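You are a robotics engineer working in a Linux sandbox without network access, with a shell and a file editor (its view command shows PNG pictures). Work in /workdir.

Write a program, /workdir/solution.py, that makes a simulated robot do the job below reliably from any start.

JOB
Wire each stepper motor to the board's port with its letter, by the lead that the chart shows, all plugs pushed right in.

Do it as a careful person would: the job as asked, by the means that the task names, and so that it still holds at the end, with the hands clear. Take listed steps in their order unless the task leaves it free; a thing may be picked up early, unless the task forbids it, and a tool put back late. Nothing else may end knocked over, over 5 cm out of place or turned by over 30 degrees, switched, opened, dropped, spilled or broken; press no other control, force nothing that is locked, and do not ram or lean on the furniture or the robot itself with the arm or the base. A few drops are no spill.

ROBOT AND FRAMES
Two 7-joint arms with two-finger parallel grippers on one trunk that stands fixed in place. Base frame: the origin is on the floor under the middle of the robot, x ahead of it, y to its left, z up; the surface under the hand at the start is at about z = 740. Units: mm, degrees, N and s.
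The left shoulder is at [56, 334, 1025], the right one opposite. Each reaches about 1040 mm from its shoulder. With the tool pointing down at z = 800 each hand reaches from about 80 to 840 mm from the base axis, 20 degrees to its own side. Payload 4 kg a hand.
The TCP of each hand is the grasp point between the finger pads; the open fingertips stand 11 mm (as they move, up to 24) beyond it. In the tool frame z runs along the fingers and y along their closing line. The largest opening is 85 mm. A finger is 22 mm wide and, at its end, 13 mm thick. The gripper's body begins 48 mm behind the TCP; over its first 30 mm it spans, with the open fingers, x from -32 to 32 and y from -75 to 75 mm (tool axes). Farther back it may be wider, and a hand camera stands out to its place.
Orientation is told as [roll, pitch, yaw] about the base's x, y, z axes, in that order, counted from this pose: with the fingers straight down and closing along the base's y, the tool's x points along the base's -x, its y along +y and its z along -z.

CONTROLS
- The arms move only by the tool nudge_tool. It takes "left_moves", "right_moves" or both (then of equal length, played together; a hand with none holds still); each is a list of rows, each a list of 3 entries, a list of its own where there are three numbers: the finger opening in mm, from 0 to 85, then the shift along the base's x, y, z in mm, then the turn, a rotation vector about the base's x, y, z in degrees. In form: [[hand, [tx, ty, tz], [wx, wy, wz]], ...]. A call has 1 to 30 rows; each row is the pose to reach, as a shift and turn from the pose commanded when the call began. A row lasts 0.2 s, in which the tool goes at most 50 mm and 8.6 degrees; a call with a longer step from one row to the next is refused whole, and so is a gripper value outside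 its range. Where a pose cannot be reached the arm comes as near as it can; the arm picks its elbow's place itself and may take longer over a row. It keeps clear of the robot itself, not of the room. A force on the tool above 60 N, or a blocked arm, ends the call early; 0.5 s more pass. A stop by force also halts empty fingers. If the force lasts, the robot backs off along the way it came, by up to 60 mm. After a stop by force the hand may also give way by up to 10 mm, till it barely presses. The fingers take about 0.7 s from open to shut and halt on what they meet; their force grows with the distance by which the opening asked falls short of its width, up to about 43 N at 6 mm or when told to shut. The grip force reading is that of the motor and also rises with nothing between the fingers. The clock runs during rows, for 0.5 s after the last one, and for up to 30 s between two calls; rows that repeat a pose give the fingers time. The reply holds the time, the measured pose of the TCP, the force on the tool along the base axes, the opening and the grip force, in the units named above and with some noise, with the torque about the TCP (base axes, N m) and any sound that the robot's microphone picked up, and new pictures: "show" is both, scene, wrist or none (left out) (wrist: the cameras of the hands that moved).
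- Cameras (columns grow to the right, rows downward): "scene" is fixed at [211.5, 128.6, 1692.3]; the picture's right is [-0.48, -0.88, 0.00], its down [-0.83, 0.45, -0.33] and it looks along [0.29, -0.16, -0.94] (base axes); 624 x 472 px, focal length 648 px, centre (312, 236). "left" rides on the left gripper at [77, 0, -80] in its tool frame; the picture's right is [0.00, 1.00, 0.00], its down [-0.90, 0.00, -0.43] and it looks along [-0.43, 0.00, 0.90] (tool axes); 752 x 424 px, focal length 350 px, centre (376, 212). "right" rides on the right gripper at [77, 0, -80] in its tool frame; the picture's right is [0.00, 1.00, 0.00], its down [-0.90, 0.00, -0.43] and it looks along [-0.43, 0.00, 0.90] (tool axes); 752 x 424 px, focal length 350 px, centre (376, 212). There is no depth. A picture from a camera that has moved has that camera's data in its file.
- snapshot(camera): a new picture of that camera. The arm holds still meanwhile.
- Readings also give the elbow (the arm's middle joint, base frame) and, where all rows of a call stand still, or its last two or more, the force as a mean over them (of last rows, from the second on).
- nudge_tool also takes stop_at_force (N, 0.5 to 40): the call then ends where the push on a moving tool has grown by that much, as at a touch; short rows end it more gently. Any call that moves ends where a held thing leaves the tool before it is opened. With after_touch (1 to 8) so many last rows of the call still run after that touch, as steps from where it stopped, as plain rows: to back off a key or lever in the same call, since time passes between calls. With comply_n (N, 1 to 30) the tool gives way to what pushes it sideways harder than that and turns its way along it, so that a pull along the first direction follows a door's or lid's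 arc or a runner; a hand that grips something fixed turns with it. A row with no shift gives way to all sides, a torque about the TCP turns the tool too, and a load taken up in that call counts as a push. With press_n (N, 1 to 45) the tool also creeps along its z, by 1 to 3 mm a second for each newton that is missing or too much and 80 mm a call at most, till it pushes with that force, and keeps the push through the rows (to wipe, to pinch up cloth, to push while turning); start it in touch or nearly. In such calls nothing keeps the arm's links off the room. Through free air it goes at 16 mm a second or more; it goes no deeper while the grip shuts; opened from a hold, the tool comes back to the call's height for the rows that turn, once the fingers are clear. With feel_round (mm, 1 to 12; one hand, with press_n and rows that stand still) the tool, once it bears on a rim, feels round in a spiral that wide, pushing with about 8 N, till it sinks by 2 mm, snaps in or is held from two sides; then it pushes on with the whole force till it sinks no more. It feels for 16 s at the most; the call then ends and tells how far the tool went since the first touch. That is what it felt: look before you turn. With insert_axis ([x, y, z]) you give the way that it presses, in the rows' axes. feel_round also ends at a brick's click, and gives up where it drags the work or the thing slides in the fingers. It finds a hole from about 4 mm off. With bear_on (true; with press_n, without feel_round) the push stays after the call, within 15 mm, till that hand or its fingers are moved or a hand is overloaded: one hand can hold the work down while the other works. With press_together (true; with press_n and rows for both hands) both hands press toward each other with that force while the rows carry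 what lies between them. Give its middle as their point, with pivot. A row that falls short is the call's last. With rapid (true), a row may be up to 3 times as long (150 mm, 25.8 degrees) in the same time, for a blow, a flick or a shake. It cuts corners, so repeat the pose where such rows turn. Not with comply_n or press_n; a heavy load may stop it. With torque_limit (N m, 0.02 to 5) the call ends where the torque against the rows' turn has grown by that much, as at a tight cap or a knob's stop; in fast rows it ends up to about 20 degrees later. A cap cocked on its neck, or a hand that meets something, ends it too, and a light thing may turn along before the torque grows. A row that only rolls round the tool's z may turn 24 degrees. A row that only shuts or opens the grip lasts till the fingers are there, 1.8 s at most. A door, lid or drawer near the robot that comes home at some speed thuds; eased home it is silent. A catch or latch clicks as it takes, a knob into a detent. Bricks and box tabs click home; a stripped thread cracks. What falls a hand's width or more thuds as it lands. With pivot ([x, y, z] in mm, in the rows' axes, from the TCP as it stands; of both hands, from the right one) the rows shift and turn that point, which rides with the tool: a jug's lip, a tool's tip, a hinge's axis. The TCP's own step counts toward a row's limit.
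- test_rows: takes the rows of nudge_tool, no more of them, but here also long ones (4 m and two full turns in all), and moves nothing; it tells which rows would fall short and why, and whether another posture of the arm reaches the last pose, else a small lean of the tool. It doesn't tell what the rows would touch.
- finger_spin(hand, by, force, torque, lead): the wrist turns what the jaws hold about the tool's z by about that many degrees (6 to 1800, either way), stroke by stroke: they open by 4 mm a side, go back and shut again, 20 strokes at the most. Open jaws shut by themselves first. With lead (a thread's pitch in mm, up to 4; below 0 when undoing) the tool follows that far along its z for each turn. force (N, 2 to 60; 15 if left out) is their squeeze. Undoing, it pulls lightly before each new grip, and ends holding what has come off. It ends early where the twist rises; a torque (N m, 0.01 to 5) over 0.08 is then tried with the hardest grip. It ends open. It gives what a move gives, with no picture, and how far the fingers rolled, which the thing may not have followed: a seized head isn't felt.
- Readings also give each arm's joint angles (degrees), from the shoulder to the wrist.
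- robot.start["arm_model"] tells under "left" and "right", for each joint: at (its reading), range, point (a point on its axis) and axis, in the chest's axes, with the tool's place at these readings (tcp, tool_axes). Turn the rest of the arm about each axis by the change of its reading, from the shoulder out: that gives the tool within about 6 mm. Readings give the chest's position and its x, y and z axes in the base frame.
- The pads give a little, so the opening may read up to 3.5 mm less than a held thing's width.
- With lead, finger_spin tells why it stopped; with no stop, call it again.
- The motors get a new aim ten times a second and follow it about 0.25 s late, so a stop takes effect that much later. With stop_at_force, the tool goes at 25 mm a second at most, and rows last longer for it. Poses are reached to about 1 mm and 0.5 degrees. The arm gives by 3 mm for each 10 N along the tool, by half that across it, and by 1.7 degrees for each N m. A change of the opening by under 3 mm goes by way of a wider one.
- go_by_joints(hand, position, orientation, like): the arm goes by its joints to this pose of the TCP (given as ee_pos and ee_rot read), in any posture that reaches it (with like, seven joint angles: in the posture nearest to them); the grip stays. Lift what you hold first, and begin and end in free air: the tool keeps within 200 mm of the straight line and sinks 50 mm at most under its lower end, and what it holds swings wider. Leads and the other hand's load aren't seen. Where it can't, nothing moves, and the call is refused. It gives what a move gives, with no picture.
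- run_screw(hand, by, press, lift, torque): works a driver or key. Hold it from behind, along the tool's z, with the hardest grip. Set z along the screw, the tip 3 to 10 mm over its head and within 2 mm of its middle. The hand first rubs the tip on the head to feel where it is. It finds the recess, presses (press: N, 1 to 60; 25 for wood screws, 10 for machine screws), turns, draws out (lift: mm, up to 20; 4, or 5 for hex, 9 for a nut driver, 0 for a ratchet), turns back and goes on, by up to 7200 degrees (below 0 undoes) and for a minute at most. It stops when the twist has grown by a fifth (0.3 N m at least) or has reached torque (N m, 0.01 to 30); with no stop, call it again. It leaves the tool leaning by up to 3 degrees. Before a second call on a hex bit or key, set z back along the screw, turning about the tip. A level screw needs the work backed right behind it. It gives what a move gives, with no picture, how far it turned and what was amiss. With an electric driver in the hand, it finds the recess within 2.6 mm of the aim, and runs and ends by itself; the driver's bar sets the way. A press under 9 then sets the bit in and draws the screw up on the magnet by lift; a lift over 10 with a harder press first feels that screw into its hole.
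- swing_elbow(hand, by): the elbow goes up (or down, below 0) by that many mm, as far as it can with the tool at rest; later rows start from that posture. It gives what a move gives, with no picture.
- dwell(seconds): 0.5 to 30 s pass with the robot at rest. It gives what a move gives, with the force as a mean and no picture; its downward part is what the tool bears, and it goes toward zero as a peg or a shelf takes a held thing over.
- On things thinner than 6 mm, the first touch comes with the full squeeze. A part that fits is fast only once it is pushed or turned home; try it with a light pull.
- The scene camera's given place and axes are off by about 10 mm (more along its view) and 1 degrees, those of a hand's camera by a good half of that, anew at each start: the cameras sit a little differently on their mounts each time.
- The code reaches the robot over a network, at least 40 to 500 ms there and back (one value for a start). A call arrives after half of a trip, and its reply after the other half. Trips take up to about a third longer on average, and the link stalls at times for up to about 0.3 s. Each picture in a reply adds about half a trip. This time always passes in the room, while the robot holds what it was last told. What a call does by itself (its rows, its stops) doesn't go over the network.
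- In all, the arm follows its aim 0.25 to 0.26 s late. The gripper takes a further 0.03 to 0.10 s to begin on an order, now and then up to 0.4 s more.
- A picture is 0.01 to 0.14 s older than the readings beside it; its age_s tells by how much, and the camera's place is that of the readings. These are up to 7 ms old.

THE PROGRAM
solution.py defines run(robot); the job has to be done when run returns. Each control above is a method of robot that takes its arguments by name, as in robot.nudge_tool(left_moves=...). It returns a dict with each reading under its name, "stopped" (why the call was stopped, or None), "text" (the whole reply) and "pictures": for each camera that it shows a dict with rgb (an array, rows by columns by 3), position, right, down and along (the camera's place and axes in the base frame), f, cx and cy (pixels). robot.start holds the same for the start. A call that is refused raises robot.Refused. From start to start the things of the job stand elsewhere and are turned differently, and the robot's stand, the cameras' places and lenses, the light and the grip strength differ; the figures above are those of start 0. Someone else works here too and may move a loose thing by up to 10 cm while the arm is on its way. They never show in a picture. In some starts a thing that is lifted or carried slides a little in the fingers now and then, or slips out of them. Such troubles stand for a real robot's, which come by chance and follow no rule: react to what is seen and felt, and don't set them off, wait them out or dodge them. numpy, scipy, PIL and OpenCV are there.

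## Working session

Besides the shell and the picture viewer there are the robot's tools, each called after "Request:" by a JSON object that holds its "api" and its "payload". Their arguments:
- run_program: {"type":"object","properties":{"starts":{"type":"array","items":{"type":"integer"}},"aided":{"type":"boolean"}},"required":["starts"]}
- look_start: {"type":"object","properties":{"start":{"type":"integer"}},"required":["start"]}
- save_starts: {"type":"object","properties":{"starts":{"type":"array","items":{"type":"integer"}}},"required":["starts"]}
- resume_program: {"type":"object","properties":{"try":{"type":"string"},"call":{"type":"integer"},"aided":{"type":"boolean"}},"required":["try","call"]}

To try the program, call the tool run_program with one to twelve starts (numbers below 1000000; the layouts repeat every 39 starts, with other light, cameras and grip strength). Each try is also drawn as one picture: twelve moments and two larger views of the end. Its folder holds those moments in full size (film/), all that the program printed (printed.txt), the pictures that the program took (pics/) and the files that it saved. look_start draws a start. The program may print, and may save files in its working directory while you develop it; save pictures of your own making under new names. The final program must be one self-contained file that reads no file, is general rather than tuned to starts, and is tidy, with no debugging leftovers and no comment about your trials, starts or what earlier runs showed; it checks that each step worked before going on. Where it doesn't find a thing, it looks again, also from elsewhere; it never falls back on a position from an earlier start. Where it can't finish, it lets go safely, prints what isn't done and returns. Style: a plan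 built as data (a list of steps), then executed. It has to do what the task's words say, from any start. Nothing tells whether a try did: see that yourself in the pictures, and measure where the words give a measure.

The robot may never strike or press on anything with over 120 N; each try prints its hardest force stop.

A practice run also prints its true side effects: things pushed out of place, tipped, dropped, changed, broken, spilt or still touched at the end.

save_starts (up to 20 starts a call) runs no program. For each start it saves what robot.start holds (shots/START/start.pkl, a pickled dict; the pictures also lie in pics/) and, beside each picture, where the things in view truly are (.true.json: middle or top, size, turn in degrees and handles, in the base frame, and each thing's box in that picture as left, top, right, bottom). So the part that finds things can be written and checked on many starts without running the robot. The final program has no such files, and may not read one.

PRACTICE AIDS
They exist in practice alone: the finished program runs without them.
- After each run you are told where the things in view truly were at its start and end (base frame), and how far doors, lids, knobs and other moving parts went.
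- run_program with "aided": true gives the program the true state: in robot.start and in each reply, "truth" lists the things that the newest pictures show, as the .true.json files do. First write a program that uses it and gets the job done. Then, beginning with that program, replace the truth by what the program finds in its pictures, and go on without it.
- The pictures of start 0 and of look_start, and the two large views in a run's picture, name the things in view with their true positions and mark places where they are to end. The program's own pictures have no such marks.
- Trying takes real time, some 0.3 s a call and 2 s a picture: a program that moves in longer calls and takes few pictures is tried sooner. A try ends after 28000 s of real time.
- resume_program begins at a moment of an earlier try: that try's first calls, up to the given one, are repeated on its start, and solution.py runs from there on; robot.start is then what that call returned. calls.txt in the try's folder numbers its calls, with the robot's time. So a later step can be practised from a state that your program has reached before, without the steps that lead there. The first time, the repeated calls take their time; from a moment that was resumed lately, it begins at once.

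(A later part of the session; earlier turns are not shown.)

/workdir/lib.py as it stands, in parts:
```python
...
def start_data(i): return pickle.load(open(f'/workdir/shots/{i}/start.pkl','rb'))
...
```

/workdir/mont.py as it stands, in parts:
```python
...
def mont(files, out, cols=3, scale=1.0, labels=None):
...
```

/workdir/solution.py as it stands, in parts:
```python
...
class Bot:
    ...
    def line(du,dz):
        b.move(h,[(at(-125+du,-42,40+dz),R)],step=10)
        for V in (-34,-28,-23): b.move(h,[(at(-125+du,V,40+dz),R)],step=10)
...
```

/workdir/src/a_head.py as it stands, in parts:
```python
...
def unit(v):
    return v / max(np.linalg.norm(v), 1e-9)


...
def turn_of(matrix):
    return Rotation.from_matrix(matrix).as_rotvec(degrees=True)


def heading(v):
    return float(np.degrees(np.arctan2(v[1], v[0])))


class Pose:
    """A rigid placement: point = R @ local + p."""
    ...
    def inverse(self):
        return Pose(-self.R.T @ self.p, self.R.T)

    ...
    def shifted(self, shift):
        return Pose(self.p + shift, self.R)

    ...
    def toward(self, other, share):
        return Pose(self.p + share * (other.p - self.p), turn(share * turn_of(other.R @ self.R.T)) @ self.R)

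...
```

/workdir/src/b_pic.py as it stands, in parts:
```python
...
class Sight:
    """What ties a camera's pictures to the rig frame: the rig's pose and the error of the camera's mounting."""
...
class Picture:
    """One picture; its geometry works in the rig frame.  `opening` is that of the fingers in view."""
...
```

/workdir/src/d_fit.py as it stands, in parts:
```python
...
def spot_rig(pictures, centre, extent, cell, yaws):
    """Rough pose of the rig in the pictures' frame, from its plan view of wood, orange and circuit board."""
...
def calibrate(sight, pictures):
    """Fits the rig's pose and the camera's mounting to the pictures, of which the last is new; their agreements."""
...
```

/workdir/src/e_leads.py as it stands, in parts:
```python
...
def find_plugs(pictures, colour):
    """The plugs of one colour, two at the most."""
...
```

```bash
cd /workdir && cat t2.py exp_common.py base.py mont.py; cat solution.py | head -120; ls runs; ls runs/005_start0 runs/005_start0/pics | head -80
```

```text
from lib import *
from mont import mont
d='runs/005_start0/pics/'
Rr=sorted(glob.glob(d+'*right.png'))[1:]; ops=[85,85,30,30,30,30,30,85,85,85,85,85]
S=Sight(); s=start_data(0); t=time.time()
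sc,rig=spot_rig([Picture(s['pictures'][c],S) for c in ('left','right')],(600,0),950,8.0,np.arange(-180,0,3.)); print(sc,rig.p,eul(rig),time.time()-t)
S.rig=S.rig@rig
P=[load_pic(Rr[k],S,ops[k]) for k in (0,9,10,1,8,7)]
sc,rig=spot_rig(P[:1],(0,0),330,3.0,np.arange(-5,5.1,1)); S.rig=S.rig@rig; print(sc,S.rig.p,eul(S.rig),time.time()-t)
for n in range(1,7):
    a=calibrate(S,P[:n]); print(np.round(a,2),S.rig.p.round(2),eul(S.rig)[2],S.mount.round(2),round(time.time()-t,1))
V=[P[0],load_pic(Rr[11],S,85),P[1]];al=[]
for c in COLOURS:
    for p in find_plugs(V,c): print(c,S.rig(p.pose.p).round(1),eul(S.rig@p.pose),round(p.score,2),round(time.time()-t,1)); al.append(p)
mont([draw(p,al) for p in V[:2]],'v/a.png',1,0.8)
O=np.array([574.54,122.32,740.]);a=np.radians(-44.95);u=np.array([np.cos(a),np.sin(a),0]);v=np.array([-np.sin(a),np.cos(a),0]);z=np.array([0,0,1.])
W=lambda U,V,Z:O+U*u+V*v+Z*z
loc=lambda p:np.array([(p-O)@u,(p-O)@v,p[2]-740]).round(1)
def plugs(b,tag=''):
    print(tag,[(t['name'][0],loc(np.array(t['centre'],float)).tolist(),round(t['yaw']+90+45),t['tilt'],t['foot_top_z']) for t in b.last.get('truth',[]) if 'plug' in t['name'] and t['name'][0] in b.cols])
def st(b,h,tag):
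    l=b.last;F=np.array(l.get(h+'_mean force',l[h+'_ft_force']));
    print(tag,loc(np.array(l[h+'_ee_pos'])).tolist(),l[h+'_ee_rot'],'F',np.round([F@u,F@v,F[2]],1).tolist(),'T',l[h+'_ft_torque'],'o',l[h+'_opening'],l[h+'_grasp_force'],l['stopped'] or '',[x for x in l['text'].split('\n') if not x.startswith(('left','right','time','chest','truth','stops'))])
def settle(b,h,p,R,**kw):
    b.move(h,[(p,R)],hold=2,**kw)
def pick(b,h,c,yaw,lean):
    R=tool(yaw,lean);d=np.array([np.cos(np.radians(yaw)),np.sin(np.radians(yaw)),0])
    tip=np.array([c[0],c[1],740+1.5+11*np.sin(np.radians(lean))])-2.5*d; p=tip-24.3*R[:,2]
    b.move(h,[(p+z*100,R),(p+z*25,R)],opening=28,hold=2,show='wrist');st(b,h,'hover')
    b.move(h,[(p,R)],step=10,hold=2);st(b,h,'down')
    b.move(h,[(p,R)],hold=3,opening=0,show='wrist');st(b,h,'shut')
    q,Q=b.pose(h)
    Rp=Rot.from_euler('z',yaw,degrees=True).as_matrix()
    g=Q.T@(np.array([c[0],c[1],746.5])-q); g[1]=0
    return g
import numpy as np, cv2, time
from scipy.spatial.transform import Rotation as Rot
R0=np.diag([-1.,1.,-1.])
def rot_of(rpy): return Rot.from_euler('xyz',rpy,degrees=True).as_matrix()@R0
def rpy_of(R): return Rot.from_matrix(R@R0).as_euler('xyz',degrees=True)
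def tool(yaw,lean=0,roll=0): return rot_of([roll,-lean,yaw])
class Bot:
    def __init__(s,robot):
        s.r=robot; s.last=dict(robot.start); s.open={'left':85,'right':85}
    def upd(s,rep):
        s.last.update(rep); return rep
    def pose(s,h): return np.array(s.last[h+'_ee_pos'],float),rot_of(s.last[h+'_ee_rot'])
    def rows(s,h,way,opening=None,step=45,turn=8):
        p0,Ra=s.pose(h); o=s.open[h] if opening is None else opening
        rows=[];p,R=p0,Ra
        for q,Q in way:
            q=np.array(q,float); w=Rot.from_matrix(Q@R.T).as_rotvec()
            n=max(1,int(np.ceil(max(np.linalg.norm(q-p)/step,np.degrees(np.linalg.norm(w))/turn))))
            for k in range(1,n+1):
                Rk=Rot.from_rotvec(w*k/n).as_matrix()@R
                rows.append([float(o),(p+(q-p)*k/n-p0).tolist(),Rot.from_matrix(Rk@Ra.T).as_rotvec(degrees=True).tolist()])
            p,R=q,Q
        return rows
    def move(s,h,way,opening=None,step=45,turn=8,hold=0,**kw):
        rows=s.rows(h,way,opening,step,turn); rows+= [rows[-1]]*hold
        if opening is not None: s.open[h]=opening
        return s.upd(s.r.nudge_tool(**{h+'_moves':rows},**kw))
    def show(s,h,tag=''):
        l=s.last
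        print(tag,'t',l['time'],l[h+'_ee_pos'],l[h+'_ee_rot'],'F',l[h+'_ft_force'],'T',l[h+'_ft_torque'],'o',l[h+'_opening'],l[h+'_grasp_force'],'q',l[h+'_joint angles'],l['stopped'],[x for x in l['text'].split('\n') if not x.startswith(('left_','right_','time','chest'))])
import sys, cv2, numpy as np
def mont(files, out, cols=3, scale=1.0, labels=None):
    ims=[cv2.imread(f) if isinstance(f,str) else f for f in files]
    ims=[cv2.resize(i,None,fx=scale,fy=scale,interpolation=cv2.INTER_AREA if scale<1 else cv2.INTER_CUBIC) if scale!=1 else i.copy() for i in ims]
    h=max(i.shape[0] for i in ims); w=max(i.shape[1] for i in ims)
    rows=(len(ims)+cols-1)//cols
    M=np.zeros((rows*h,cols*w,3),np.uint8)
    for k,i in enumerate(ims):
        if labels: cv2.putText(i,str(labels[k]),(4,16),0,0.55,(255,0,255),2)
        M[(k//cols)*h:(k//cols)*h+i.shape[0],(k%cols)*w:(k%cols)*w+i.shape[1]]=i
    cv2.imwrite(out,M)
def crop(f,x0,y0,x1,y1,s,grid=10,gain=1.0):
    im=cv2.imread(f) if isinstance(f,str) else f
    c=cv2.resize(im[y0:y1,x0:x1],None,fx=s,fy=s,interpolation=cv2.INTER_CUBIC)
    c=np.clip(c*gain,0,255).astype(np.uint8)
    if grid:
        for x in range((x0+grid-1)//grid*grid,x1,grid):
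            X=int((x-x0+.5)*s); cv2.line(c,(X,0),(X,8),(0,255,255),1)
            if x%(2*grid)==0: cv2.putText(c,str(x),(X-12,20),0,0.4,(0,255,255),1)
        for y in range((y0+grid-1)//grid*grid,y1,grid):
            Y=int((y-y0+.5)*s); cv2.line(c,(0,Y),(8,Y),(0,255,255),1)
            if y%(2*grid)==0: cv2.putText(c,str(y),(10,Y+4),0,0.4,(0,255,255),1)
    return c
import numpy as np, cv2, time
from scipy.spatial.transform import Rotation as Rot
R0=np.diag([-1.,1.,-1.])
def rot_of(rpy): return Rot.from_euler('xyz',rpy,degrees=True).as_matrix()@R0
def rpy_of(R): return Rot.from_matrix(R@R0).as_euler('xyz',degrees=True)
def tool(yaw,lean=0,roll=0): return rot_of([roll,-lean,yaw])
class Bot:
    def __init__(s,robot):
        s.r=robot; s.last=dict(robot.start); s.open={'left':85,'right':85}
    def upd(s,rep):
        s.last.update(rep); return rep
    def pose(s,h): return np.array(s.last[h+'_ee_pos'],float),rot_of(s.last[h+'_ee_rot'])
    def rows(s,h,way,opening=None,step=45,turn=8):
        p0,Ra=s.pose(h); o=s.open[h] if opening is None else opening
        rows=[];p,R=p0,Ra
        for q,Q in way:
            q=np.array(q,float); w=Rot.from_matrix(Q@R.T).as_rotvec()
            n=max(1,int(np.ceil(max(np.linalg.norm(q-p)/step,np.degrees(np.linalg.norm(w))/turn))))
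            for k in range(1,n+1):
                Rk=Rot.from_rotvec(w*k/n).as_matrix()@R
                rows.append([float(o),(p+(q-p)*k/n-p0).tolist(),Rot.from_matrix(Rk@Ra.T).as_rotvec(degrees=True).tolist()])
            p,R=q,Q
        return rows
    def move(s,h,way,opening=None,step=45,turn=8,hold=0,**kw):
        rows=s.rows(h,way,opening,step,turn); rows+= [rows[-1]]*hold
        if opening is not None: s.open[h]=opening
        return s.upd(s.r.nudge_tool(**{h+'_moves':rows},**kw))
    def show(s,h,tag=''):
        l=s.last
        print(tag,'t',l['time'],l[h+'_ee_pos'],l[h+'_ee_rot'],'F',l[h+'_ft_force'],'T',l[h+'_ft_torque'],'o',l[h+'_opening'],l[h+'_grasp_force'],'q',l[h+'_joint angles'],l['stopped'],[x for x in l['text'].split('\n') if not x.startswith(('left_','right_','time','chest'))])
O=np.array([574.54,122.32,740.]);a=np.radians(-44.95);u=np.array([np.cos(a),np.sin(a),0]);v=np.array([-np.sin(a),np.cos(a),0]);z=np.array([0,0,1.])
W=lambda U,V,Z:O+U*u+V*v+Z*z
loc=lambda p:np.array([(p-O)@u,(p-O)@v,p[2]-740]).round(1)
def plugs(b,tag=''):
    print(tag,[(t['name'][0],loc(np.array(t['centre'],float)).tolist(),round(t['yaw']+90+45),t['tilt'],t['foot_top_z']) for t in b.last.get('truth',[]) if 'plug' in t['name'] and t['name'][0] in b.cols])
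def st(b,h,tag):
    l=b.last;F=np.array(l.get(h+'_mean force',l[h+'_ft_force']));
    print(tag,loc(np.array(l[h+'_ee_pos'])).tolist(),l[h+'_ee_rot'],'F',np.round([F@u,F@v,F[2]],1).tolist(),'T',l[h+'_ft_torque'],'o',l[h+'_opening'],l[h+'_grasp_force'],l['stopped'] or '',[x for x in l['text'].split('\n') if not x.startswith(('left','right','time','chest','truth','stops'))])
def settle(b,h,p,R,**kw):
    b.move(h,[(p,R)],hold=2,**kw)
def pick(b,h,c,yaw,lean):
    R=tool(yaw,lean);d=np.array([np.cos(np.radians(yaw)),np.sin(np.radians(yaw)),0])
    tip=np.array([c[0],c[1],740+1.5+11*np.sin(np.radians(lean))])-2.5*d; p=tip-24.3*R[:,2]
    b.move(h,[(p+z*100,R),(p+z*25,R)],opening=28,hold=2,show='wrist');st(b,h,'hover')
    b.move(h,[(p,R)],step=10,hold=2);st(b,h,'down')
    b.move(h,[(p,R)],hold=3,opening=0,show='wrist');st(b,h,'shut')
    q,Q=b.pose(h)
    Rp=Rot.from_euler('z',yaw,degrees=True).as_matrix()
    g=Q.T@(np.array([c[0],c[1],746.5])-q); g[1]=0
    return g
def run(robot):
    b=Bot(robot); b.cols='y'
    b.move('right',[([350,-400,1080],tool(0))])
    h='left';lean=15
    b.move(h,[(W(-150,-130,200),tool(100,lean))])
    R=tool(138,lean);d=np.array([np.cos(np.radians(138)),np.sin(np.radians(138)),0])
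    tip=np.array([338,170,740+1.5+11*np.sin(np.radians(lean))])-2.5*d; p=tip-24.3*R[:,2]
    b.move(h,[(p+z*100,R),(p+z*25,R)],opening=28,hold=2)
    b.move(h,[(p,R)],step=10,hold=2)
    b.move(h,[(p,R)],hold=3,opening=0)
    q,Q=b.pose(h); g=Q.T@(np.array([338,170,746.5])-q); g[1]=0
    R=tool(45.05,lean)
    at=lambda U,V,Z:W(U,V,Z)-R@g
    p,Q=b.pose(h)
    b.move(h,[(p+z*45,Q),(at(-126,-80,50),R),(at(-125,-45,40),R)],step=25,hold=1)
    def plug(): 
        q,Q=b.pose(h); return loc(q+Q@g)
    def line(du,dz):
        b.move(h,[(at(-125+du,-42,40+dz),R)],step=10)
        for V in (-34,-28,-23): b.move(h,[(at(-125+du,V,40+dz),R)],step=10)
    for du,dz in [(1.0,0),(1.6,0),(2.3,0),(0,1.0),(0,1.6),(0,-1.0),(0,-1.7)]:
        line(du,dz); a=plug()
        b.move(h,[(b.pose(h)[0]+v*9,b.pose(h)[1])],step=2,stop_at_force=7)
        print('off',du,dz,'from',a,'to',plug(),b.last['stopped'],b.last[h+'_ft_force'])
    line(2.5,-1.5); a=plug()
    b.move(h,[(b.pose(h)[0]+v*9,b.pose(h)[1])],step=2,stop_at_force=4); print(plug())
    r=b.upd(robot.nudge_tool(left_moves=[[0,[0,0,0],[0,0,0]]]*3,press_n=18,feel_round=4,insert_axis=v.tolist(),show='wrist')); st(b,h,'feel'); print(plug(),r['time']); plugs(b)
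    for k in range(12):
        b.upd(robot.nudge_tool(left_moves=[[0,(v*1.0).tolist(),[0,0,0]]]*3));st(b,h,'in%d'%k)
        F=np.array(b.last[h+'_ft_force'])
        if F@v<-25: break
    for f in (4,8,12,18,25):
        b.move(h,[(b.pose(h)[0]-v*14,b.pose(h)[1])],step=2,stop_at_force=f); b.last.pop(h+'_mean force',0); st(b,h,'pull%d'%f); print(plug())
        if plug()[1]<-17: break
    b.move(h,[(at(-125,-50,40),R),(at(-150,-110,12),tool(80,lean))],step=20)
    b.move(h,[b.pose(h)],opening=30,hold=1)
    b.move(h,[(W(-150,-110,300),tool(45))],opening=30)
    b.move(h,[([350,400,1080],tool(0))])
    for h,y in (('left',400),('right',-400)):
        t=b.last['time']
        b.upd(robot.go_by_joints(hand=h,position=[350,y,1080],orientation=[0,0,0],like=[0,40,-50,90,-150,-70,0])); b.show(h); print(b.last['time']-t)
        for rx,ry,ya in [(565,-20,-45),(610,160,-45),(490,-267,-90)]:
            a=np.radians(ya);uu=np.array([np.cos(a),np.sin(a),0]);vv=np.array([-np.sin(a),np.cos(a),0]);WW=lambda U,V,Z:np.array([rx,ry,740.])+U*uu+V*vv+Z*z
            for U,V,th,S in [(-250,-220,180,-195),(-240,-55,180,-125),(-60,-200,180,-18),(-100,-100,180,54),(100,-220,0,-54),(120,-55,0,18),(280,-60,0,125),(300,-200,0,195)]:
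                out=[]
                for lean in (0,15):
                    R1=tool(ya+th,lean);R2=tool(ya+90,lean)
                    way=[(WW(U,V,200),tool(ya+90,lean)),(WW(U,V,130),R1),(WW(U,V,27),R1),(WW(U,V,80),R1),(WW(S,-80,80),R2),(WW(S,-18,61),R2)]
                    t=robot.test_rows(**{h+'_moves':b.rows(h,way,step=600,turn=100)})['text']
                    out.append('ok' if 'every' in t else t[t.find(':')+2:][:75])
                print(h,rx,ry,(U,V,S),out)
002_start1
004_start0
005_start0
006_start0
007_start0
runs/005_start0:
calls.txt
film
film.png
pics
printed.txt
solution.py

runs/005_start0/pics:
000_left.json
000_left.png
000_right.json
000_right.png
000_scene.json
000_scene.png
002_left.json
002_left.png
004_left.json
004_left.png
005_left.json
005_left.png
006_left.json
006_left.png
008_left.json
008_left.png
009_left.json
009_left.png
010_left.json
010_left.png
012_left.json
012_left.png
013_left.json
013_left.png
014_left.json
014_left.png
016_left.json
016_left.png
017_left.json
017_left.png
101_right.json
101_right.png
102_right.json
102_right.png
103_right.json
103_right.png
104_right.json
104_right.png
105_right.json
105_right.png
107_right.json
107_right.png
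108_right.json
108_right.png
109_right.json
109_right.png
110_right.json
110_right.png
111_right.json
111_right.png
113_right.json
113_right.png
114_right.json
114_right.png
```

View /workdir/start0/pics/000_scene.png

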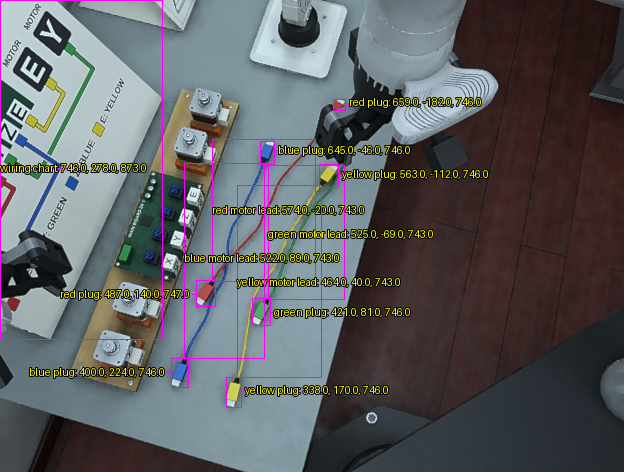

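```bash
cd /workdir && cat runs/005_start0/solution.py | sed -n 30,100p; python3 -c "
from mont import *
import glob
f=sorted(glob.glob('runs/005_start0/pics/1*right.png'))
mont(f,'v/a.png',3,0.62,[x[-13:-10] for x in f])
"
```

```text
        print(tag,'t',l['time'],l[h+'_ee_pos'],l[h+'_ee_rot'],'F',l[h+'_ft_force'],'T',l[h+'_ft_torque'],'o',l[h+'_opening'],l[h+'_grasp_force'],'q',l[h+'_joint angles'],l['stopped'],[x for x in l['text'].split('\n') if not x.startswith(('left_','right_','time','chest'))])
def run(robot):
    b=Bot(robot)
    O=np.array([575,122.3,740.]);a=np.radians(-45);u=np.array([np.cos(a),np.sin(a),0]);v=np.array([-np.sin(a),np.cos(a),0]);z=np.array([0,0,1.])
    W=lambda U,V,Z:O+U*u+V*v+Z*z
    b.move('right',[([350,-400,1080],tool(0))])
    h='left'
    for U,V,Z,lean,yaw,o in [(0,-60,240,0,45,85),(-140,-40,150,0,45,85),(-160,-70,100,20,45,30),(-196,-45,65,10,45,30),(-126,-45,65,0,45,30),(-19,-45,65,10,45,30),(0,-70,100,20,45,30),(0,-20,150,0,45,85),(100,-50,130,15,45,85),(-60,-40,170,0,100,85),(0,-40,170,0,0,85),(0,60,200,-20,45,85)]:
        b.move(h,[(W(U,V,Z),tool(yaw,lean))],hold=3,opening=o,show='wrist'); b.show(h)
    def touch(R,o,start,tag):
        P=W(-190,-215,0)
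        b.move(h,[(P+z*(start+25),R),(P+z*start,R)],opening=o,hold=2)
        b.move(h,[(P+z*(-5),R)],step=4,stop_at_force=2.5)
        b.upd(robot.dwell(seconds=0.6)); l=b.last
        print(tag,'o',l[h+'_opening'],'z-740',round(l[h+'_ee_pos'][2]-740,1),l[h+'_ee_rot'],l[h+'_mean force'],l[h+'_ft_torque'])
        b.move(h,[(P+z*(start+25),R)])
    b.move(h,[(W(-190,-215,200),tool(45))])
    for o in [85,50,30,20,15,4]: touch(tool(135),o,32,'vertical')
    for r in [10,20,35,50,65]: touch(tool(135,0,-r),22,50 if r<45 else 65,'roll %d'%r)
    for r in [10,20,30,40]: touch(tool(135,r),22,40 if r<35 else 50,'lean %d'%r)
    b.move(h,[(W(-100,-100,300),tool(45))])
    b.move(h,[([350,400,1080],tool(45))],opening=85)
    h='right'
    r=robot.go_by_joints(hand=h,position=W(0,-60,280).tolist(),orientation=rpy_of(tool(45)).tolist(),like=[0,45,-40,60,-150,-80,0]); b.upd(r); b.show(h); print(r['text'])
    for U,V,Z,lean,yaw,o in [(0,-60,240,0,45,85),(140,-60,150,15,45,85),(160,-70,100,20,45,30),(196,-45,65,15,45,30),(126,-45,65,15,45,30),(19,-45,65,10,45,30),(0,-70,100,20,45,30),(0,-20,150,5,45,85),(-100,-50,130,15,45,85),(-60,-60,170,0,90,85),(0,-60,170,0,-10,85),(150,-120,170,0,-45,85)]:
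        b.move(h,[(W(U,V,Z),tool(yaw,lean))],hold=3,opening=o,show='wrist'); b.show(h)
```

View /workdir/v/a.png

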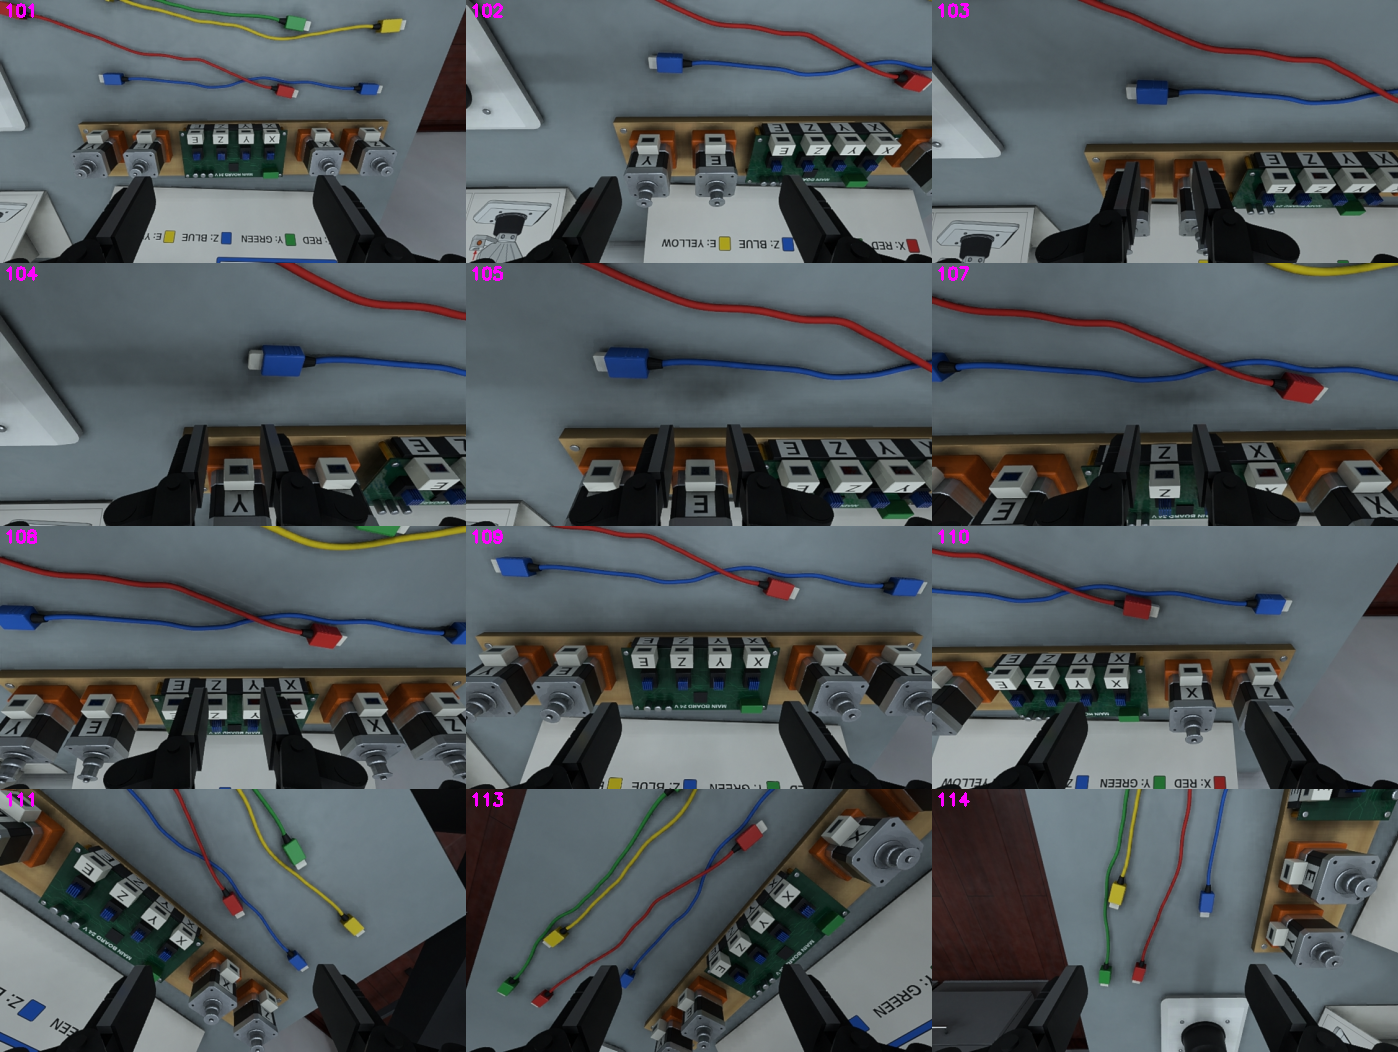

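```bash
cd /workdir
python3 - <<'EOF'
from lib import *
for i in (0,1,6,14,20):
    s=start_data(i); print(i,s['chest position'],s['chest axes'],s['left_ee_pos'],s['right_ee_pos'],s['left_ee_rot'],s['right_ee_rot'])
print(s.keys())
R=pickle.load(open('rigs.pkl','rb')); print({k:np.round(v).tolist() for k,v in (R.items() if isinstance(R,dict) else enumerate(R))})
EOF
cat runs/006_start0/printed.txt | head -40; cat runs/007_start0/printed.txt | head -20
```

```text
0 [-0.0, 0.1, 1024.7] [[1.0, 0.0, 0.0], [0.0, 1.0, 0.0], [0.0, 0.0, 1.0]] [455.5, 296.6, 1117.4] [449.4, -97.6, 1093.6] [0.0, -0.1, 0.0] [0.0, 0.0, 0.0]
1 [-0.1, -0.1, 1024.8] [[1.0, 0.0, 0.0], [0.0, 1.0, 0.0], [0.0, 0.0, 1.0]] [526.4, 134.0, 1029.4] [402.2, -223.4, 1110.0] [0.0, 0.0, 0.0] [0.0, -0.1, 0.0]
6 [0.3, -0.1, 1025.0] [[1.0, 0.0, 0.0], [0.0, 1.0, 0.0], [0.0, 0.0, 1.0]] [440.4, 132.9, 1068.9] [428.9, -166.2, 1107.8] [0.0, 0.0, 0.0] [0.0, 0.0, 0.0]
14 [0.0, 0.1, 1024.8] [[1.0, 0.0004, 0.0], [-0.0004, 1.0, 0.0], [0.0, 0.0, 1.0]] [542.7, -29.0, 1086.0] [411.5, -556.0, 1127.8] [0.0, 0.0, 0.0] [0.0, 0.0, 0.0]
20 [0.1, -0.2, 1024.7] [[1.0, 0.0, 0.0], [0.0, 1.0, 0.0], [0.0, 0.0, 1.0]] [440.9, 130.7, 1096.1] [421.1, -184.8, 1096.8] [0.0, 0.0, 0.0] [0.1, -0.1, 0.0]
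dict_keys(['stopped', 'text', 'time', 'left_ee_pos', 'left_ee_rot', 'left_ft_force', 'left_ft_torque', 'left_opening', 'left_grasp_force', 'left_joint angles', 'left_elbow', 'right_ee_pos', 'right_ee_rot', 'right_ft_force', 'right_ft_torque', 'right_opening', 'right_grasp_force', 'right_joint angles', 'right_elbow', 'chest position', 'chest axes', 'pictures', 'arm_model'])
{0: [570.0, 125.0, -46.0], 1: [565.0, -20.0, -46.0], 2: [605.0, 80.0, -46.0], 3: [580.0, 130.0, -46.0], 4: [565.0, 55.0, -48.0], 5: [575.0, 55.0, -46.0], 6: [570.0, 50.0, -46.0], 7: [565.0, 50.0, -48.0], 8: [570.0, 50.0, -46.0], 9: [605.0, 160.0, -46.0], 10: [570.0, 50.0, -46.0], 11: [565.0, 125.0, -46.0], 12: [605.0, 155.0, -46.0], 13: [565.0, 55.0, -46.0], 14: [490.0, -265.0, -90.0], 15: [575.0, 125.0, -46.0], 16: [490.0, -270.0, -90.0], 17: [575.0, 45.0, -46.0], 18: [575.0, 55.0, -46.0], 19: [605.0, 15.0, -46.0], 20: [575.0, 55.0, -46.0], 21: [600.0, 150.0, -46.0], 22: [570.0, -15.0, -46.0], 23: [575.0, 55.0, -44.0], 24: [580.0, 55.0, -44.0], 25: [575.0, 50.0, -46.0], 26: [575.0, 55.0, -46.0], 27: [610.0, 160.0, -46.0], 28: [565.0, 195.0, -46.0], 29: [570.0, 195.0, -44.0], 30: [570.0, 125.0, -46.0], 31: [610.0, 150.0, -44.0], 32: [575.0, 55.0, -46.0], 33: [615.0, 15.0, -44.0], 34: [605.0, 155.0, -46.0], 35: [565.0, -20.0, -46.0], 36: [605.0, 20.0, -46.0], 37: [605.0, -55.0, -44.0], 38: [575.0, 45.0, -46.0]}
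hover [-194.3, -134.5, 53.5] [0.0, -14.7, 138.1] F [0.5, 0.0, -0.8] T [-0.02, -0.03, 0.0] o 27.9 0.1  []
down [-191.3, -132.9, 27.5] [0.1, -14.8, 138.1] F [-0.0, -0.2, -0.1] T [-0.04, 0.01, 0.0] o 27.9 0.1  []
shut [-191.5, -133.0, 27.5] [0.1, -15.2, 138.1] F [0.5, 0.4, 2.2] T [-0.01, -0.07, 0.01] o 15.0 42.9  []
[-3.71098899  0.         22.76921995]
lift [-193.1, -133.6, 83.7] [0.2, -15.3, 138.1] F [0.5, 0.4, 2.2] T [-0.01, 0.02, 0.0] o 15.0 42.7  []
 [('y', [-203.2, -134.1, 63.0], 183, 91, [796.0, 809.0]), ('y', [150.3, -171.2, 6.0], -14, 90, [740.0, 753.0])]
pre [-124.6, -41.2, 57.0] [-0.2, -14.9, 45.1] F [0.4, 0.1, -0.5] T [0.02, 0.01, 0.0] o 15.1 43.0  []
 [('y', [-124.6, -31.6, 36.0], 90, 90, [769.0, 782.0]), ('y', [172.9, -169.8, 6.0], -7, 90, [740.0, 753.0])]
pre [-124.7, -34.1, 61.7] [-0.2, -14.9, 45.1] F [0.0, 0.2, 0.2] T [0.01, -0.01, 0.04] o 15.1 42.9  []
 [('y', [-124.6, -24.5, 40.0], 90, 90, [774.0, 787.0]), ('y', [169.4, -169.0, 6.0], -7, 90, [740.0, 753.0])]
in0 [-125.0, -33.2, 61.4] [-0.2, -14.9, 45.1] F [-0.1, -0.3, -0.1] T [-0.02, -0.04, 0.01] o 15.1 42.8  []
in1 [-125.2, -32.3, 61.4] [-0.2, -14.9, 45.1] F [-0.1, -0.1, -0.3] T [-0.01, -0.01, 0.04] o 15.1 42.8  []
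in2 [-124.5, -31.2, 61.6] [-0.2, -14.9, 45.1] F [-0.3, -0.0, -0.1] T [0.01, -0.02, 0.01] o 15.1 43.2  []
in3 [-124.4, -31.2, 61.6] [-0.2, -14.9, 45.1] F [-0.1, -0.3, 0.0] T [-0.01, -0.02, 0.02] o 15.1 43.2  []
in4 [-124.8, -30.4, 61.4] [-0.2, -14.6, 45.1] F [0.3, -1.3, -3.2] T [-0.08, 0.09, 0.01] o 15.1 42.8  []
in5 [-125.0, -28.7, 61.4] [-0.2, -14.6, 45.1] F [0.7, -2.6, -3.5] T [-0.13, 0.12, 0.03] o 15.0 43.3  []
in6 [-124.9, -28.4, 61.4] [0.0, -14.5, 45.0] F [0.3, -3.8, -5.5] T [-0.17, 0.15, -0.02] o 15.0 42.7  []
in7 [-124.9, -28.2, 61.4] [0.0, -14.6, 45.0] F [-0.6, -4.8, -3.3] T [-0.14, 0.14, 0.0] o 15.0 42.9  []
in8 [-125.0, -28.0, 61.5] [0.0, -14.4, 44.9] F [-0.3, -5.9, -4.7] T [-0.18, 0.18, -0.02] o 15.0 42.9  []
in9 [-124.9, -27.2, 61.2] [-0.1, -14.4, 44.9] F [-0.2, -6.9, -3.0] T [-0.16, 0.13, -0.01] o 15.0 43.2  []
in10 [-125.0, -27.0, 61.3] [-0.1, -14.4, 44.9] F [0.0, -7.0, -2.7] T [-0.16, 0.15, 0.0] o 15.0 42.9  []
in11 [-124.8, -26.7, 61.3] [0.1, -14.4, 44.9] F [-1.0, -8.3, -2.2] T [-0.15, 0.16, 0.08] o 15.0 43.2  []
in12 [-124.9, -26.4, 61.4] [0.1, -14.2, 44.8] F [-0.4, -9.5, -3.9] T [-0.22, 0.22, 0.02] o 15.0 42.8  []
 [('y', [-125.3, -16.8, 40.0], 90, 89, [773.0, 787.0]), ('y', [165.9, -168.3, 6.0], -8, 90, [740.0, 753.0])]
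out0 [-124.9, -26.4, 61.4] [0.1, -14.2, 44.8] F [-1.0, -8.8, -3.6] T [-0.21, 0.2, 0.02] o 15.0 43.1  []
out1 [-124.8, -26.4, 61.2] [0.1, -14.5, 44.9] F [-1.7, -7.0, -2.3] T [-0.13, 0.15, 0.06] o 15.0 43.1  []
out2 [-124.8, -26.4, 61.2] [0.0, -14.6, 45.0] F [-0.8, -4.9, -2.6] T [-0.16, 0.14, 0.03] o 15.0 42.5  []
out3 [-124.8, -26.5, 61.1] [0.0, -14.7, 45.0] F [-0.5, -3.3, -3.2] T [-0.1, 0.1, 0.02] o 15.0 42.5  []
out4 [-124.8, -26.6, 61.1] [-0.1, -14.8, 45.0] F [0.3, -1.2, -3.6] T [-0.12, 0.09, 0.01] o 15.0 42.7  []
out5 [-124.8, -26.6, 61.1] [0.0, -14.8, 45.0] F [0.2, 1.9, -6.1] T [-0.09, 0.09, -0.01] o 15.0 43.0  []
out6 [-124.8, -26.6, 61.1] [0.0, -14.8, 45.0] F [-0.5, 2.6, -5.8] T [-0.11, 0.11, 0.03] o 15.0 42.8  []
out7 [-124.8, -26.6, 61.1] [0.0, -14.9, 45.1] F [-0.4, 3.5, -5.8] T [-0.06, 0.08, 0.0] o 15.0 43.2  []
out8 [-124.7, -30.0, 61.6] [-0.1, -14.7, 45.0] F [-0.1, 0.8, -5.9] T [-0.13, 0.1, 0.0] o 15.0 43.1  []
out9 [-124.7, -30.6, 61.6] [0.0, -14.7, 45.0] F [-0.2, 0.6, -6.1] T [-0.12, 0.13, 0.01] o 15.0 42.5  []
out10 [-125.5, -31.9, 63.7] [-0.1, -15.0, 45.0] F [-0.2, -0.2, -0.1] T [0.0, 0.02, 0.03] o 15.0 43.0  []
out11 [-125.2, -32.9, 63.3] [0.0, -15.0, 45.0] F [0.1, -0.1, -0.1] T [-0.01, 0.02, -0.01] o 15.0 42.9  []
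out12 [-124.8, -33.8, 63.2] [0.0, -15.0, 45.0] F [0.1, 0.0, -0.0] T [-0.01, 0.02, 0.0] o 15.0 42.5  []
out13 [-124.8, -33.8, 63.2] [0.0, -15.0, 45.0] F [0.2, -0.0, -0.2] T [-0.01, -0.04, -0.01] o 15.0 42.5  []
pre [-125.1, -32.9, 61.1] [0.0, -15.0, 45.0] F [0.2, 0.1, 0.3] T [0.03, -0.01, -0.01] o 15.0 42.7  []
 [('y', [-124.6, -23.1, 40.0], 90, 90, [774.0, 787.0]), ('y', [165.9, -168.3, 6.0], -8, 90, [740.0, 753.0])]
off 1.0 0 from [-124.   -24.3   39.3] to [-124.2  -21.5   40.1] stopped in row 4 (left hand): the force on the tool changed by as much as was asked; the commanded pose now lies on the row's line, as far along as the tool got [0.6, -0.7, 0.8]
off 1.6 0 from [-123.9  -22.7   40. ] to [-124.2  -19.7   40.3] stopped in row 5 (left hand): the force on the tool changed by as much as was asked; the commanded pose now lies on the row's line, as far along as the tool got [-1.3, -0.7, -0.3]
off 2.3 0 from [-123.1  -23.2   40.2] to [-122.4  -21.1   40.7] stopped in row 5 (left hand): the force on the tool changed by as much as was asked; the commanded pose now lies on the row's line, as far along as the tool got [-1.4, -0.4, -0.3]
off 0 1.0 from [-125.2  -23.    40.9] to [-125.   -18.3   40.4] stopped in row 5 (left hand): the force on the tool changed by as much as was asked; the commanded pose now lies on the row's line, as far along as the tool got [-0.4, -0.3, -3.2]
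off 0 1.6 from [-124.8  -23.2   41.2] to [-124.7  -18.6   40.3] None [-5.6, -3.6, 0.3]
off 0 -1.0 from [-125.5  -22.6   38.4] to [-124.1  -21.3   40.1] stopped in row 2 (left hand): the force on the tool changed by as much as was asked; the commanded pose now lies on the row's line, as far along as the tool got [0.2, 0.6, 2.9]
off 0 -1.7 from [-125.1  -23.5   38.2] to [-125.7  -21.2   38.3] stopped in row 5 (left hand): the force on the tool changed by as much as was asked; the commanded pose now lies on the row's line, as far along as the tool got [-0.6, -0.7, -0.6]
[-122.9  -21.    36.6]
feel [-123.6, -21.5, 61.4] [2.3, -12.9, 44.6] F [-1.1, -8.4, 0.4] T [-0.01, 0.02, 0.0] o 14.9 43.5 stopped in row 3 (left hand): it sank and bears again, or is held from two sides; the commanded pose is now the measured one ['the left tool went since the first touch: [5.0, 7.0, 4.0]', 'heard: snap', 'stopped in row 3 (left hand): it sank and bears again, or is held from two sides; the commanded pose is now the measured one']
[-124.4  -13.1   40.6] 78.5
 [('y', [-124.6, -11.8, 40.0], 90, 89, [773.0, 788.0]), ('y', [162.3, -167.6, 6.0], -7, 90, [740.0, 753.0])]
in0 [-123.6, -21.5, 61.4] [2.3, -12.8, 44.6] F [0.4, -2.2, -0.2] T [-0.03, -0.02, 0.01] o 14.9 42.8  []
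in1 [-123.6, -21.5, 61.4] [2.3, -12.8, 44.6] F [-0.2, -2.4, -0.1] T [-0.04, -0.02, 0.03] o 14.9 43.0  []
in2 [-123.6, -21.4, 61.4] [2.2, -12.7, 44.5] F [0.2, -5.5, 2.1] T [-0.02, 0.01, 0.03] o 14.9 42.0  []
in3 [-123.6, -21.4, 61.5] [2.3, -12.5, 44.5] F [-0.7, -7.4, 0.5] T [-0.05, 0.05, 0.05] o 14.9 42.6  []
in4 [-123.6, -21.3, 61.6] [2.3, -12.4, 44.4] F [-0.5, -8.7, 0.6] T [-0.1, 0.09, 0.03] o 14.9 42.3  []
in5 [-123.6, -21.3, 61.6] [2.3, -12.4, 44.4] F [-0.6, -8.8, 0.8] T [-0.09, 0.14, 0.01] o 14.9 42.6  []
in6 [-123.6, -21.3, 61.6] [2.4, -12.3, 44.4] F [-1.5, -10.7, 1.2] T [-0.06, 0.12, 0.07] o 14.9 42.6  []
in7 [-123.6, -21.3, 61.6] [2.4, -12.2, 44.3] F [-2.0, -13.9, 3.6] T [-0.08, 0.11, 0.07] o 14.9 42.8  []
in8 [-123.6, -21.2, 61.7] [2.5, -12.1, 44.3] F [-3.2, -16.1, 4.0] T [-0.06, 0.13, 0.12] o 14.9 42.9  []
```

```bash
cd /workdir && cat > src/g_arm.py <<'EOF'
# ---------------------------------------------------------------- moving the arm

WORKING_POSTURE = [0, 45, -40, 60, -150, -80, 0]    # the wrist bent backward, so that it can roll both ways
REACH = (275.0, 718.0)                              # from the shoulder to the wrist
ROWS_A_CALL = 28


class Setback(Exception):
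    """A step did not do what it should."""


def tool_turn(yaw, lean=0.0, roll=0.0):
    """Fingers down and the camera behind them as seen along `yaw`; the hand leans back, and to the right."""
    return Rotation.from_euler("xyz", (roll, -lean, yaw), degrees=True).as_matrix() @ TOOL_DOWN


def stated_pose(reading, hand):
    roll, pitch, yaw = reading[hand + "_ee_rot"]
    return Pose(reading[hand + "_ee_pos"], tool_turn(yaw, -pitch, roll))


def in_steps(start, way, step, swing=8.0):
    """Poses along straight lines through the way's poses, at most `step` mm and `swing` degrees apart."""
    poses = []
    for last, pose in zip([start] + way, way):
        distance, angle = last.gap(pose)
        count = int(max(distance / step, angle / swing)) + 1
        poses += [last.toward(pose, k / count) for k in range(1, count + 1)]
    return poses


def as_rows(start, poses, opening):
    return [[float(opening), (p.p - start.p).tolist(), turn_of(p.R @ start.R.T).tolist()] for p in poses]


class Arm:
    """The right arm and its camera.  Poses are those of the TCP in the rig frame."""

    def __init__(self, robot):
        self.robot, self.reading, self.sight = robot, robot.start, Sight()
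        self.opening, self.sounds = 85.0, []
        self.chest = Pose(robot.start["chest position"], np.transpose(robot.start["chest axes"]))

    @property
    def pose(self):
        return self.sight.rig.inverse() @ stated_pose(self.reading, "right")

    @property
    def width(self):
        return self.reading["right_opening"]

    def note(self, reading):
        """Takes in a reply; whether its call ran to the end."""
        self.reading = reading
        self.sounds += [line for line in reading["text"].lower().splitlines() if line.startswith("heard")]
        debug_call(self)  #DBG
        return not reading["stopped"]

    def heard(self, sound):
        return any(sound in line for line in self.sounds)

    def reaches(self, pose, margin=0.0):
        wrist = (self.sight.rig @ pose)((0, 0, -WRIST_BEHIND_TCP))
        return REACH[0] + margin < np.linalg.norm(wrist - self.chest((56, -334, 0))) < REACH[1] - margin

    def can_follow(self, way):
        start = stated_pose(self.reading, "right")
        poses = in_steps(start, [self.sight.rig @ pose for pose in way], 600, 100)
        return "every row is in reach" in self.robot.test_rows(right_moves=as_rows(start, poses, self.opening))["text"]

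    def move(self, way, step=45.0, opening=None, settle=0, show=False, **options):
        """Goes through the poses, then stands for `settle` rows; whether nothing stopped it."""
        self.opening = self.opening if opening is None else opening
        start = stated_pose(self.reading, "right")
        poses = in_steps(start, [self.sight.rig @ pose for pose in way], step)
        poses += poses[-1:] * settle
        while poses:
            part, poses = poses[:ROWS_A_CALL], poses[ROWS_A_CALL:]
            shown = {"show": "wrist"} if show and not poses else {}
            if not self.note(self.robot.nudge_tool(right_moves=as_rows(start, part, self.opening), **shown, **options)):
                return False
            start = part[-1]
        return True

    def go(self, way, **options):
        """A move that has to arrive."""
        if not self.move(way, **options):
            raise Setback(f"the arm stopped on its way ({self.reading['stopped']})")
        distance, angle = self.pose.gap(way[-1])
        if distance > 8 or angle > 4:
            raise Setback("the arm fell short of its aim")

    def look(self, way, holding=False, **options):
        """Goes along the way and takes a picture at its end."""
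        self.go(way, settle=2, show=True, **options)
        return Picture(self.reading["pictures"]["right"], self.sight, self.opening, holding)

    def take_posture(self, pose):
        """Goes to a pose in free air by the joints, into the posture for the work."""
        aim = self.sight.rig @ pose
        angles = Rotation.from_matrix(aim.R @ TOOL_DOWN).as_euler("xyz", degrees=True)
        try:
            self.note(self.robot.go_by_joints(hand="right", position=aim.p.tolist(), orientation=angles.tolist(),
                                              like=WORKING_POSTURE))
        except self.robot.Refused as refusal:
            raise Setback(f"the arm cannot take its posture ({refusal})")

    def viewpoint(self, eye, yaw, lean):
        """The pose that puts the camera at `eye`, drawn back toward the shoulder as far as the reach asks."""
        R = tool_turn(yaw, lean)
        pose = Pose(np.asarray(eye, float) - R @ CAMERA_IN_TOOL.p, R)
        outward = self.sight.rig.R.T @ unit((self.sight.rig(pose.p) - self.chest((56, -334, 0))) * (1, 1, 0))
        shifts = sorted(np.arange(-200, 201, 10.0), key=abs)
        return next((p for p in (pose.shifted(s * outward) for s in shifts) if self.reaches(p, 10)), pose)

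    def park_other_hand(self):
        """Swings the left hand out to its own side, clear of the right arm and of its camera's view."""
        start = stated_pose(self.reading, "left")
        way = [start.shifted((0, 0, max(0, 1120 - start.p[2]))), Pose((380, 420, 1160), tool_turn(40)),
               Pose((170, 640, 1160), tool_turn(80))]
        self.note(self.robot.nudge_tool(left_moves=as_rows(start, in_steps(start, way, 48), 85)))
        if stated_pose(self.reading, "left").gap(way[-1])[0] > 60:
            raise Setback("the left hand did not get out of the way")


EOF
mkdir -p dev && cat > dev/debug.py <<'EOF'
def debug_call(arm):
    r = arm.reading; P = arm.pose; F = arm.sight.rig.R.T @ np.array(r.get("right_mean force", r["right_ft_force"]))
    e = Rotation.from_matrix(P.R @ TOOL_DOWN).as_euler("xyz", degrees=True)
    arm.ncall = getattr(arm, "ncall", 0) + 1
    extra = [x for x in r["text"].split("\n") if not x.startswith(("left_", "right_", "time", "chest", "truth", "stopped", "stops"))]
    print("   t%.1f" % r["time"], P.p.round(1).tolist(), "y%.1f l%.1f r%.1f" % (e[2], -e[1], e[0]), "F", F.round(1).tolist(), "o", r["right_opening"],
          "q", np.round(r["right_joint angles"]).astype(int).tolist(), (r["stopped"] or "")[:90], extra or "")
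    if r.get("pictures"):
        import pickle
        arm.log = getattr(arm, "log", []) + [dict(t=r["time"], opening=arm.opening, rig=(arm.sight.rig.p, arm.sight.rig.R), mount=arm.sight.mount,
                                                 position=r["pictures"]["right"]["position"] if "right" in r["pictures"] else None)]
        pickle.dump(arm.log, open("log.pkl", "wb"))


EOF
cat > dev/collect.py <<'EOF'
def run(robot):
    arm = Arm(robot)
    sight = arm.sight
    score, rig = spot_rig([Picture(robot.start["pictures"][c], sight) for c in ("left", "right")], (600, 0), 950, 8.0, np.arange(-180, 0, 3.0))
    sight.rig = sight.rig @ rig
    print(score, sight.rig.p, heading(sight.rig.R[:, 0]))
    arm.park_other_hand()
    print(arm.reading["left_ee_pos"], arm.reading["left_elbow"])
    first = arm.viewpoint((0, -140, 340), 90, 0)
    arm.take_posture(first)
    pictures = [arm.look([first])]
    score, rig = spot_rig(pictures, (0, 0), 330, 3.0, np.arange(-5, 5.1, 1))
    sight.rig = sight.rig @ rig
    print(score, calibrate(sight, pictures), sight.rig.p, heading(sight.rig.R[:, 0]), sight.mount.round(2))
    for eye, yaw, lean in (((0, -115, 250), 140, 0), ((-150, -110, 190), 90, 12), ((-50, -105, 250), 35, 0), ((140, -120, 190), 90, 15), ((0, -130, 220), 90, 35)):
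        pictures.append(arm.look([arm.viewpoint(eye, yaw, lean)]))
        print(np.round(calibrate(sight, pictures), 2), sight.rig.p.round(2), round(heading(sight.rig.R[:, 0]), 2), sight.mount.round(2))
    V = [arm.look([arm.viewpoint(eye, 90, lean)]) for eye, lean in (((-120, -205, 350), -3), ((0, -300, 300), 12), ((130, -205, 350), -3))]
    for c in COLOURS:
        for p in find_plugs(V, c):
            print(c, sight.rig(p.pose.p).round(1), p.pose.p.round(1), round(p.yaw), p.lies_flat, round(p.score, 2))
EOF
cat > build.sh <<'EOF'
#!/bin/bash
# build.sh final | dev [extra files]
cd /workdir
if [ "$1" = final ]; then cat src/*.py | grep -v '#DBG$' > solution.py
else shift; cat src/*.py dev/debug.py "$@" > solution.py; fi
python3 -m py_compile solution.py && wc -l solution.py
EOF
chmod +x build.sh; ./build.sh dev dev/collect.py
```

```text
726 solution.py
```

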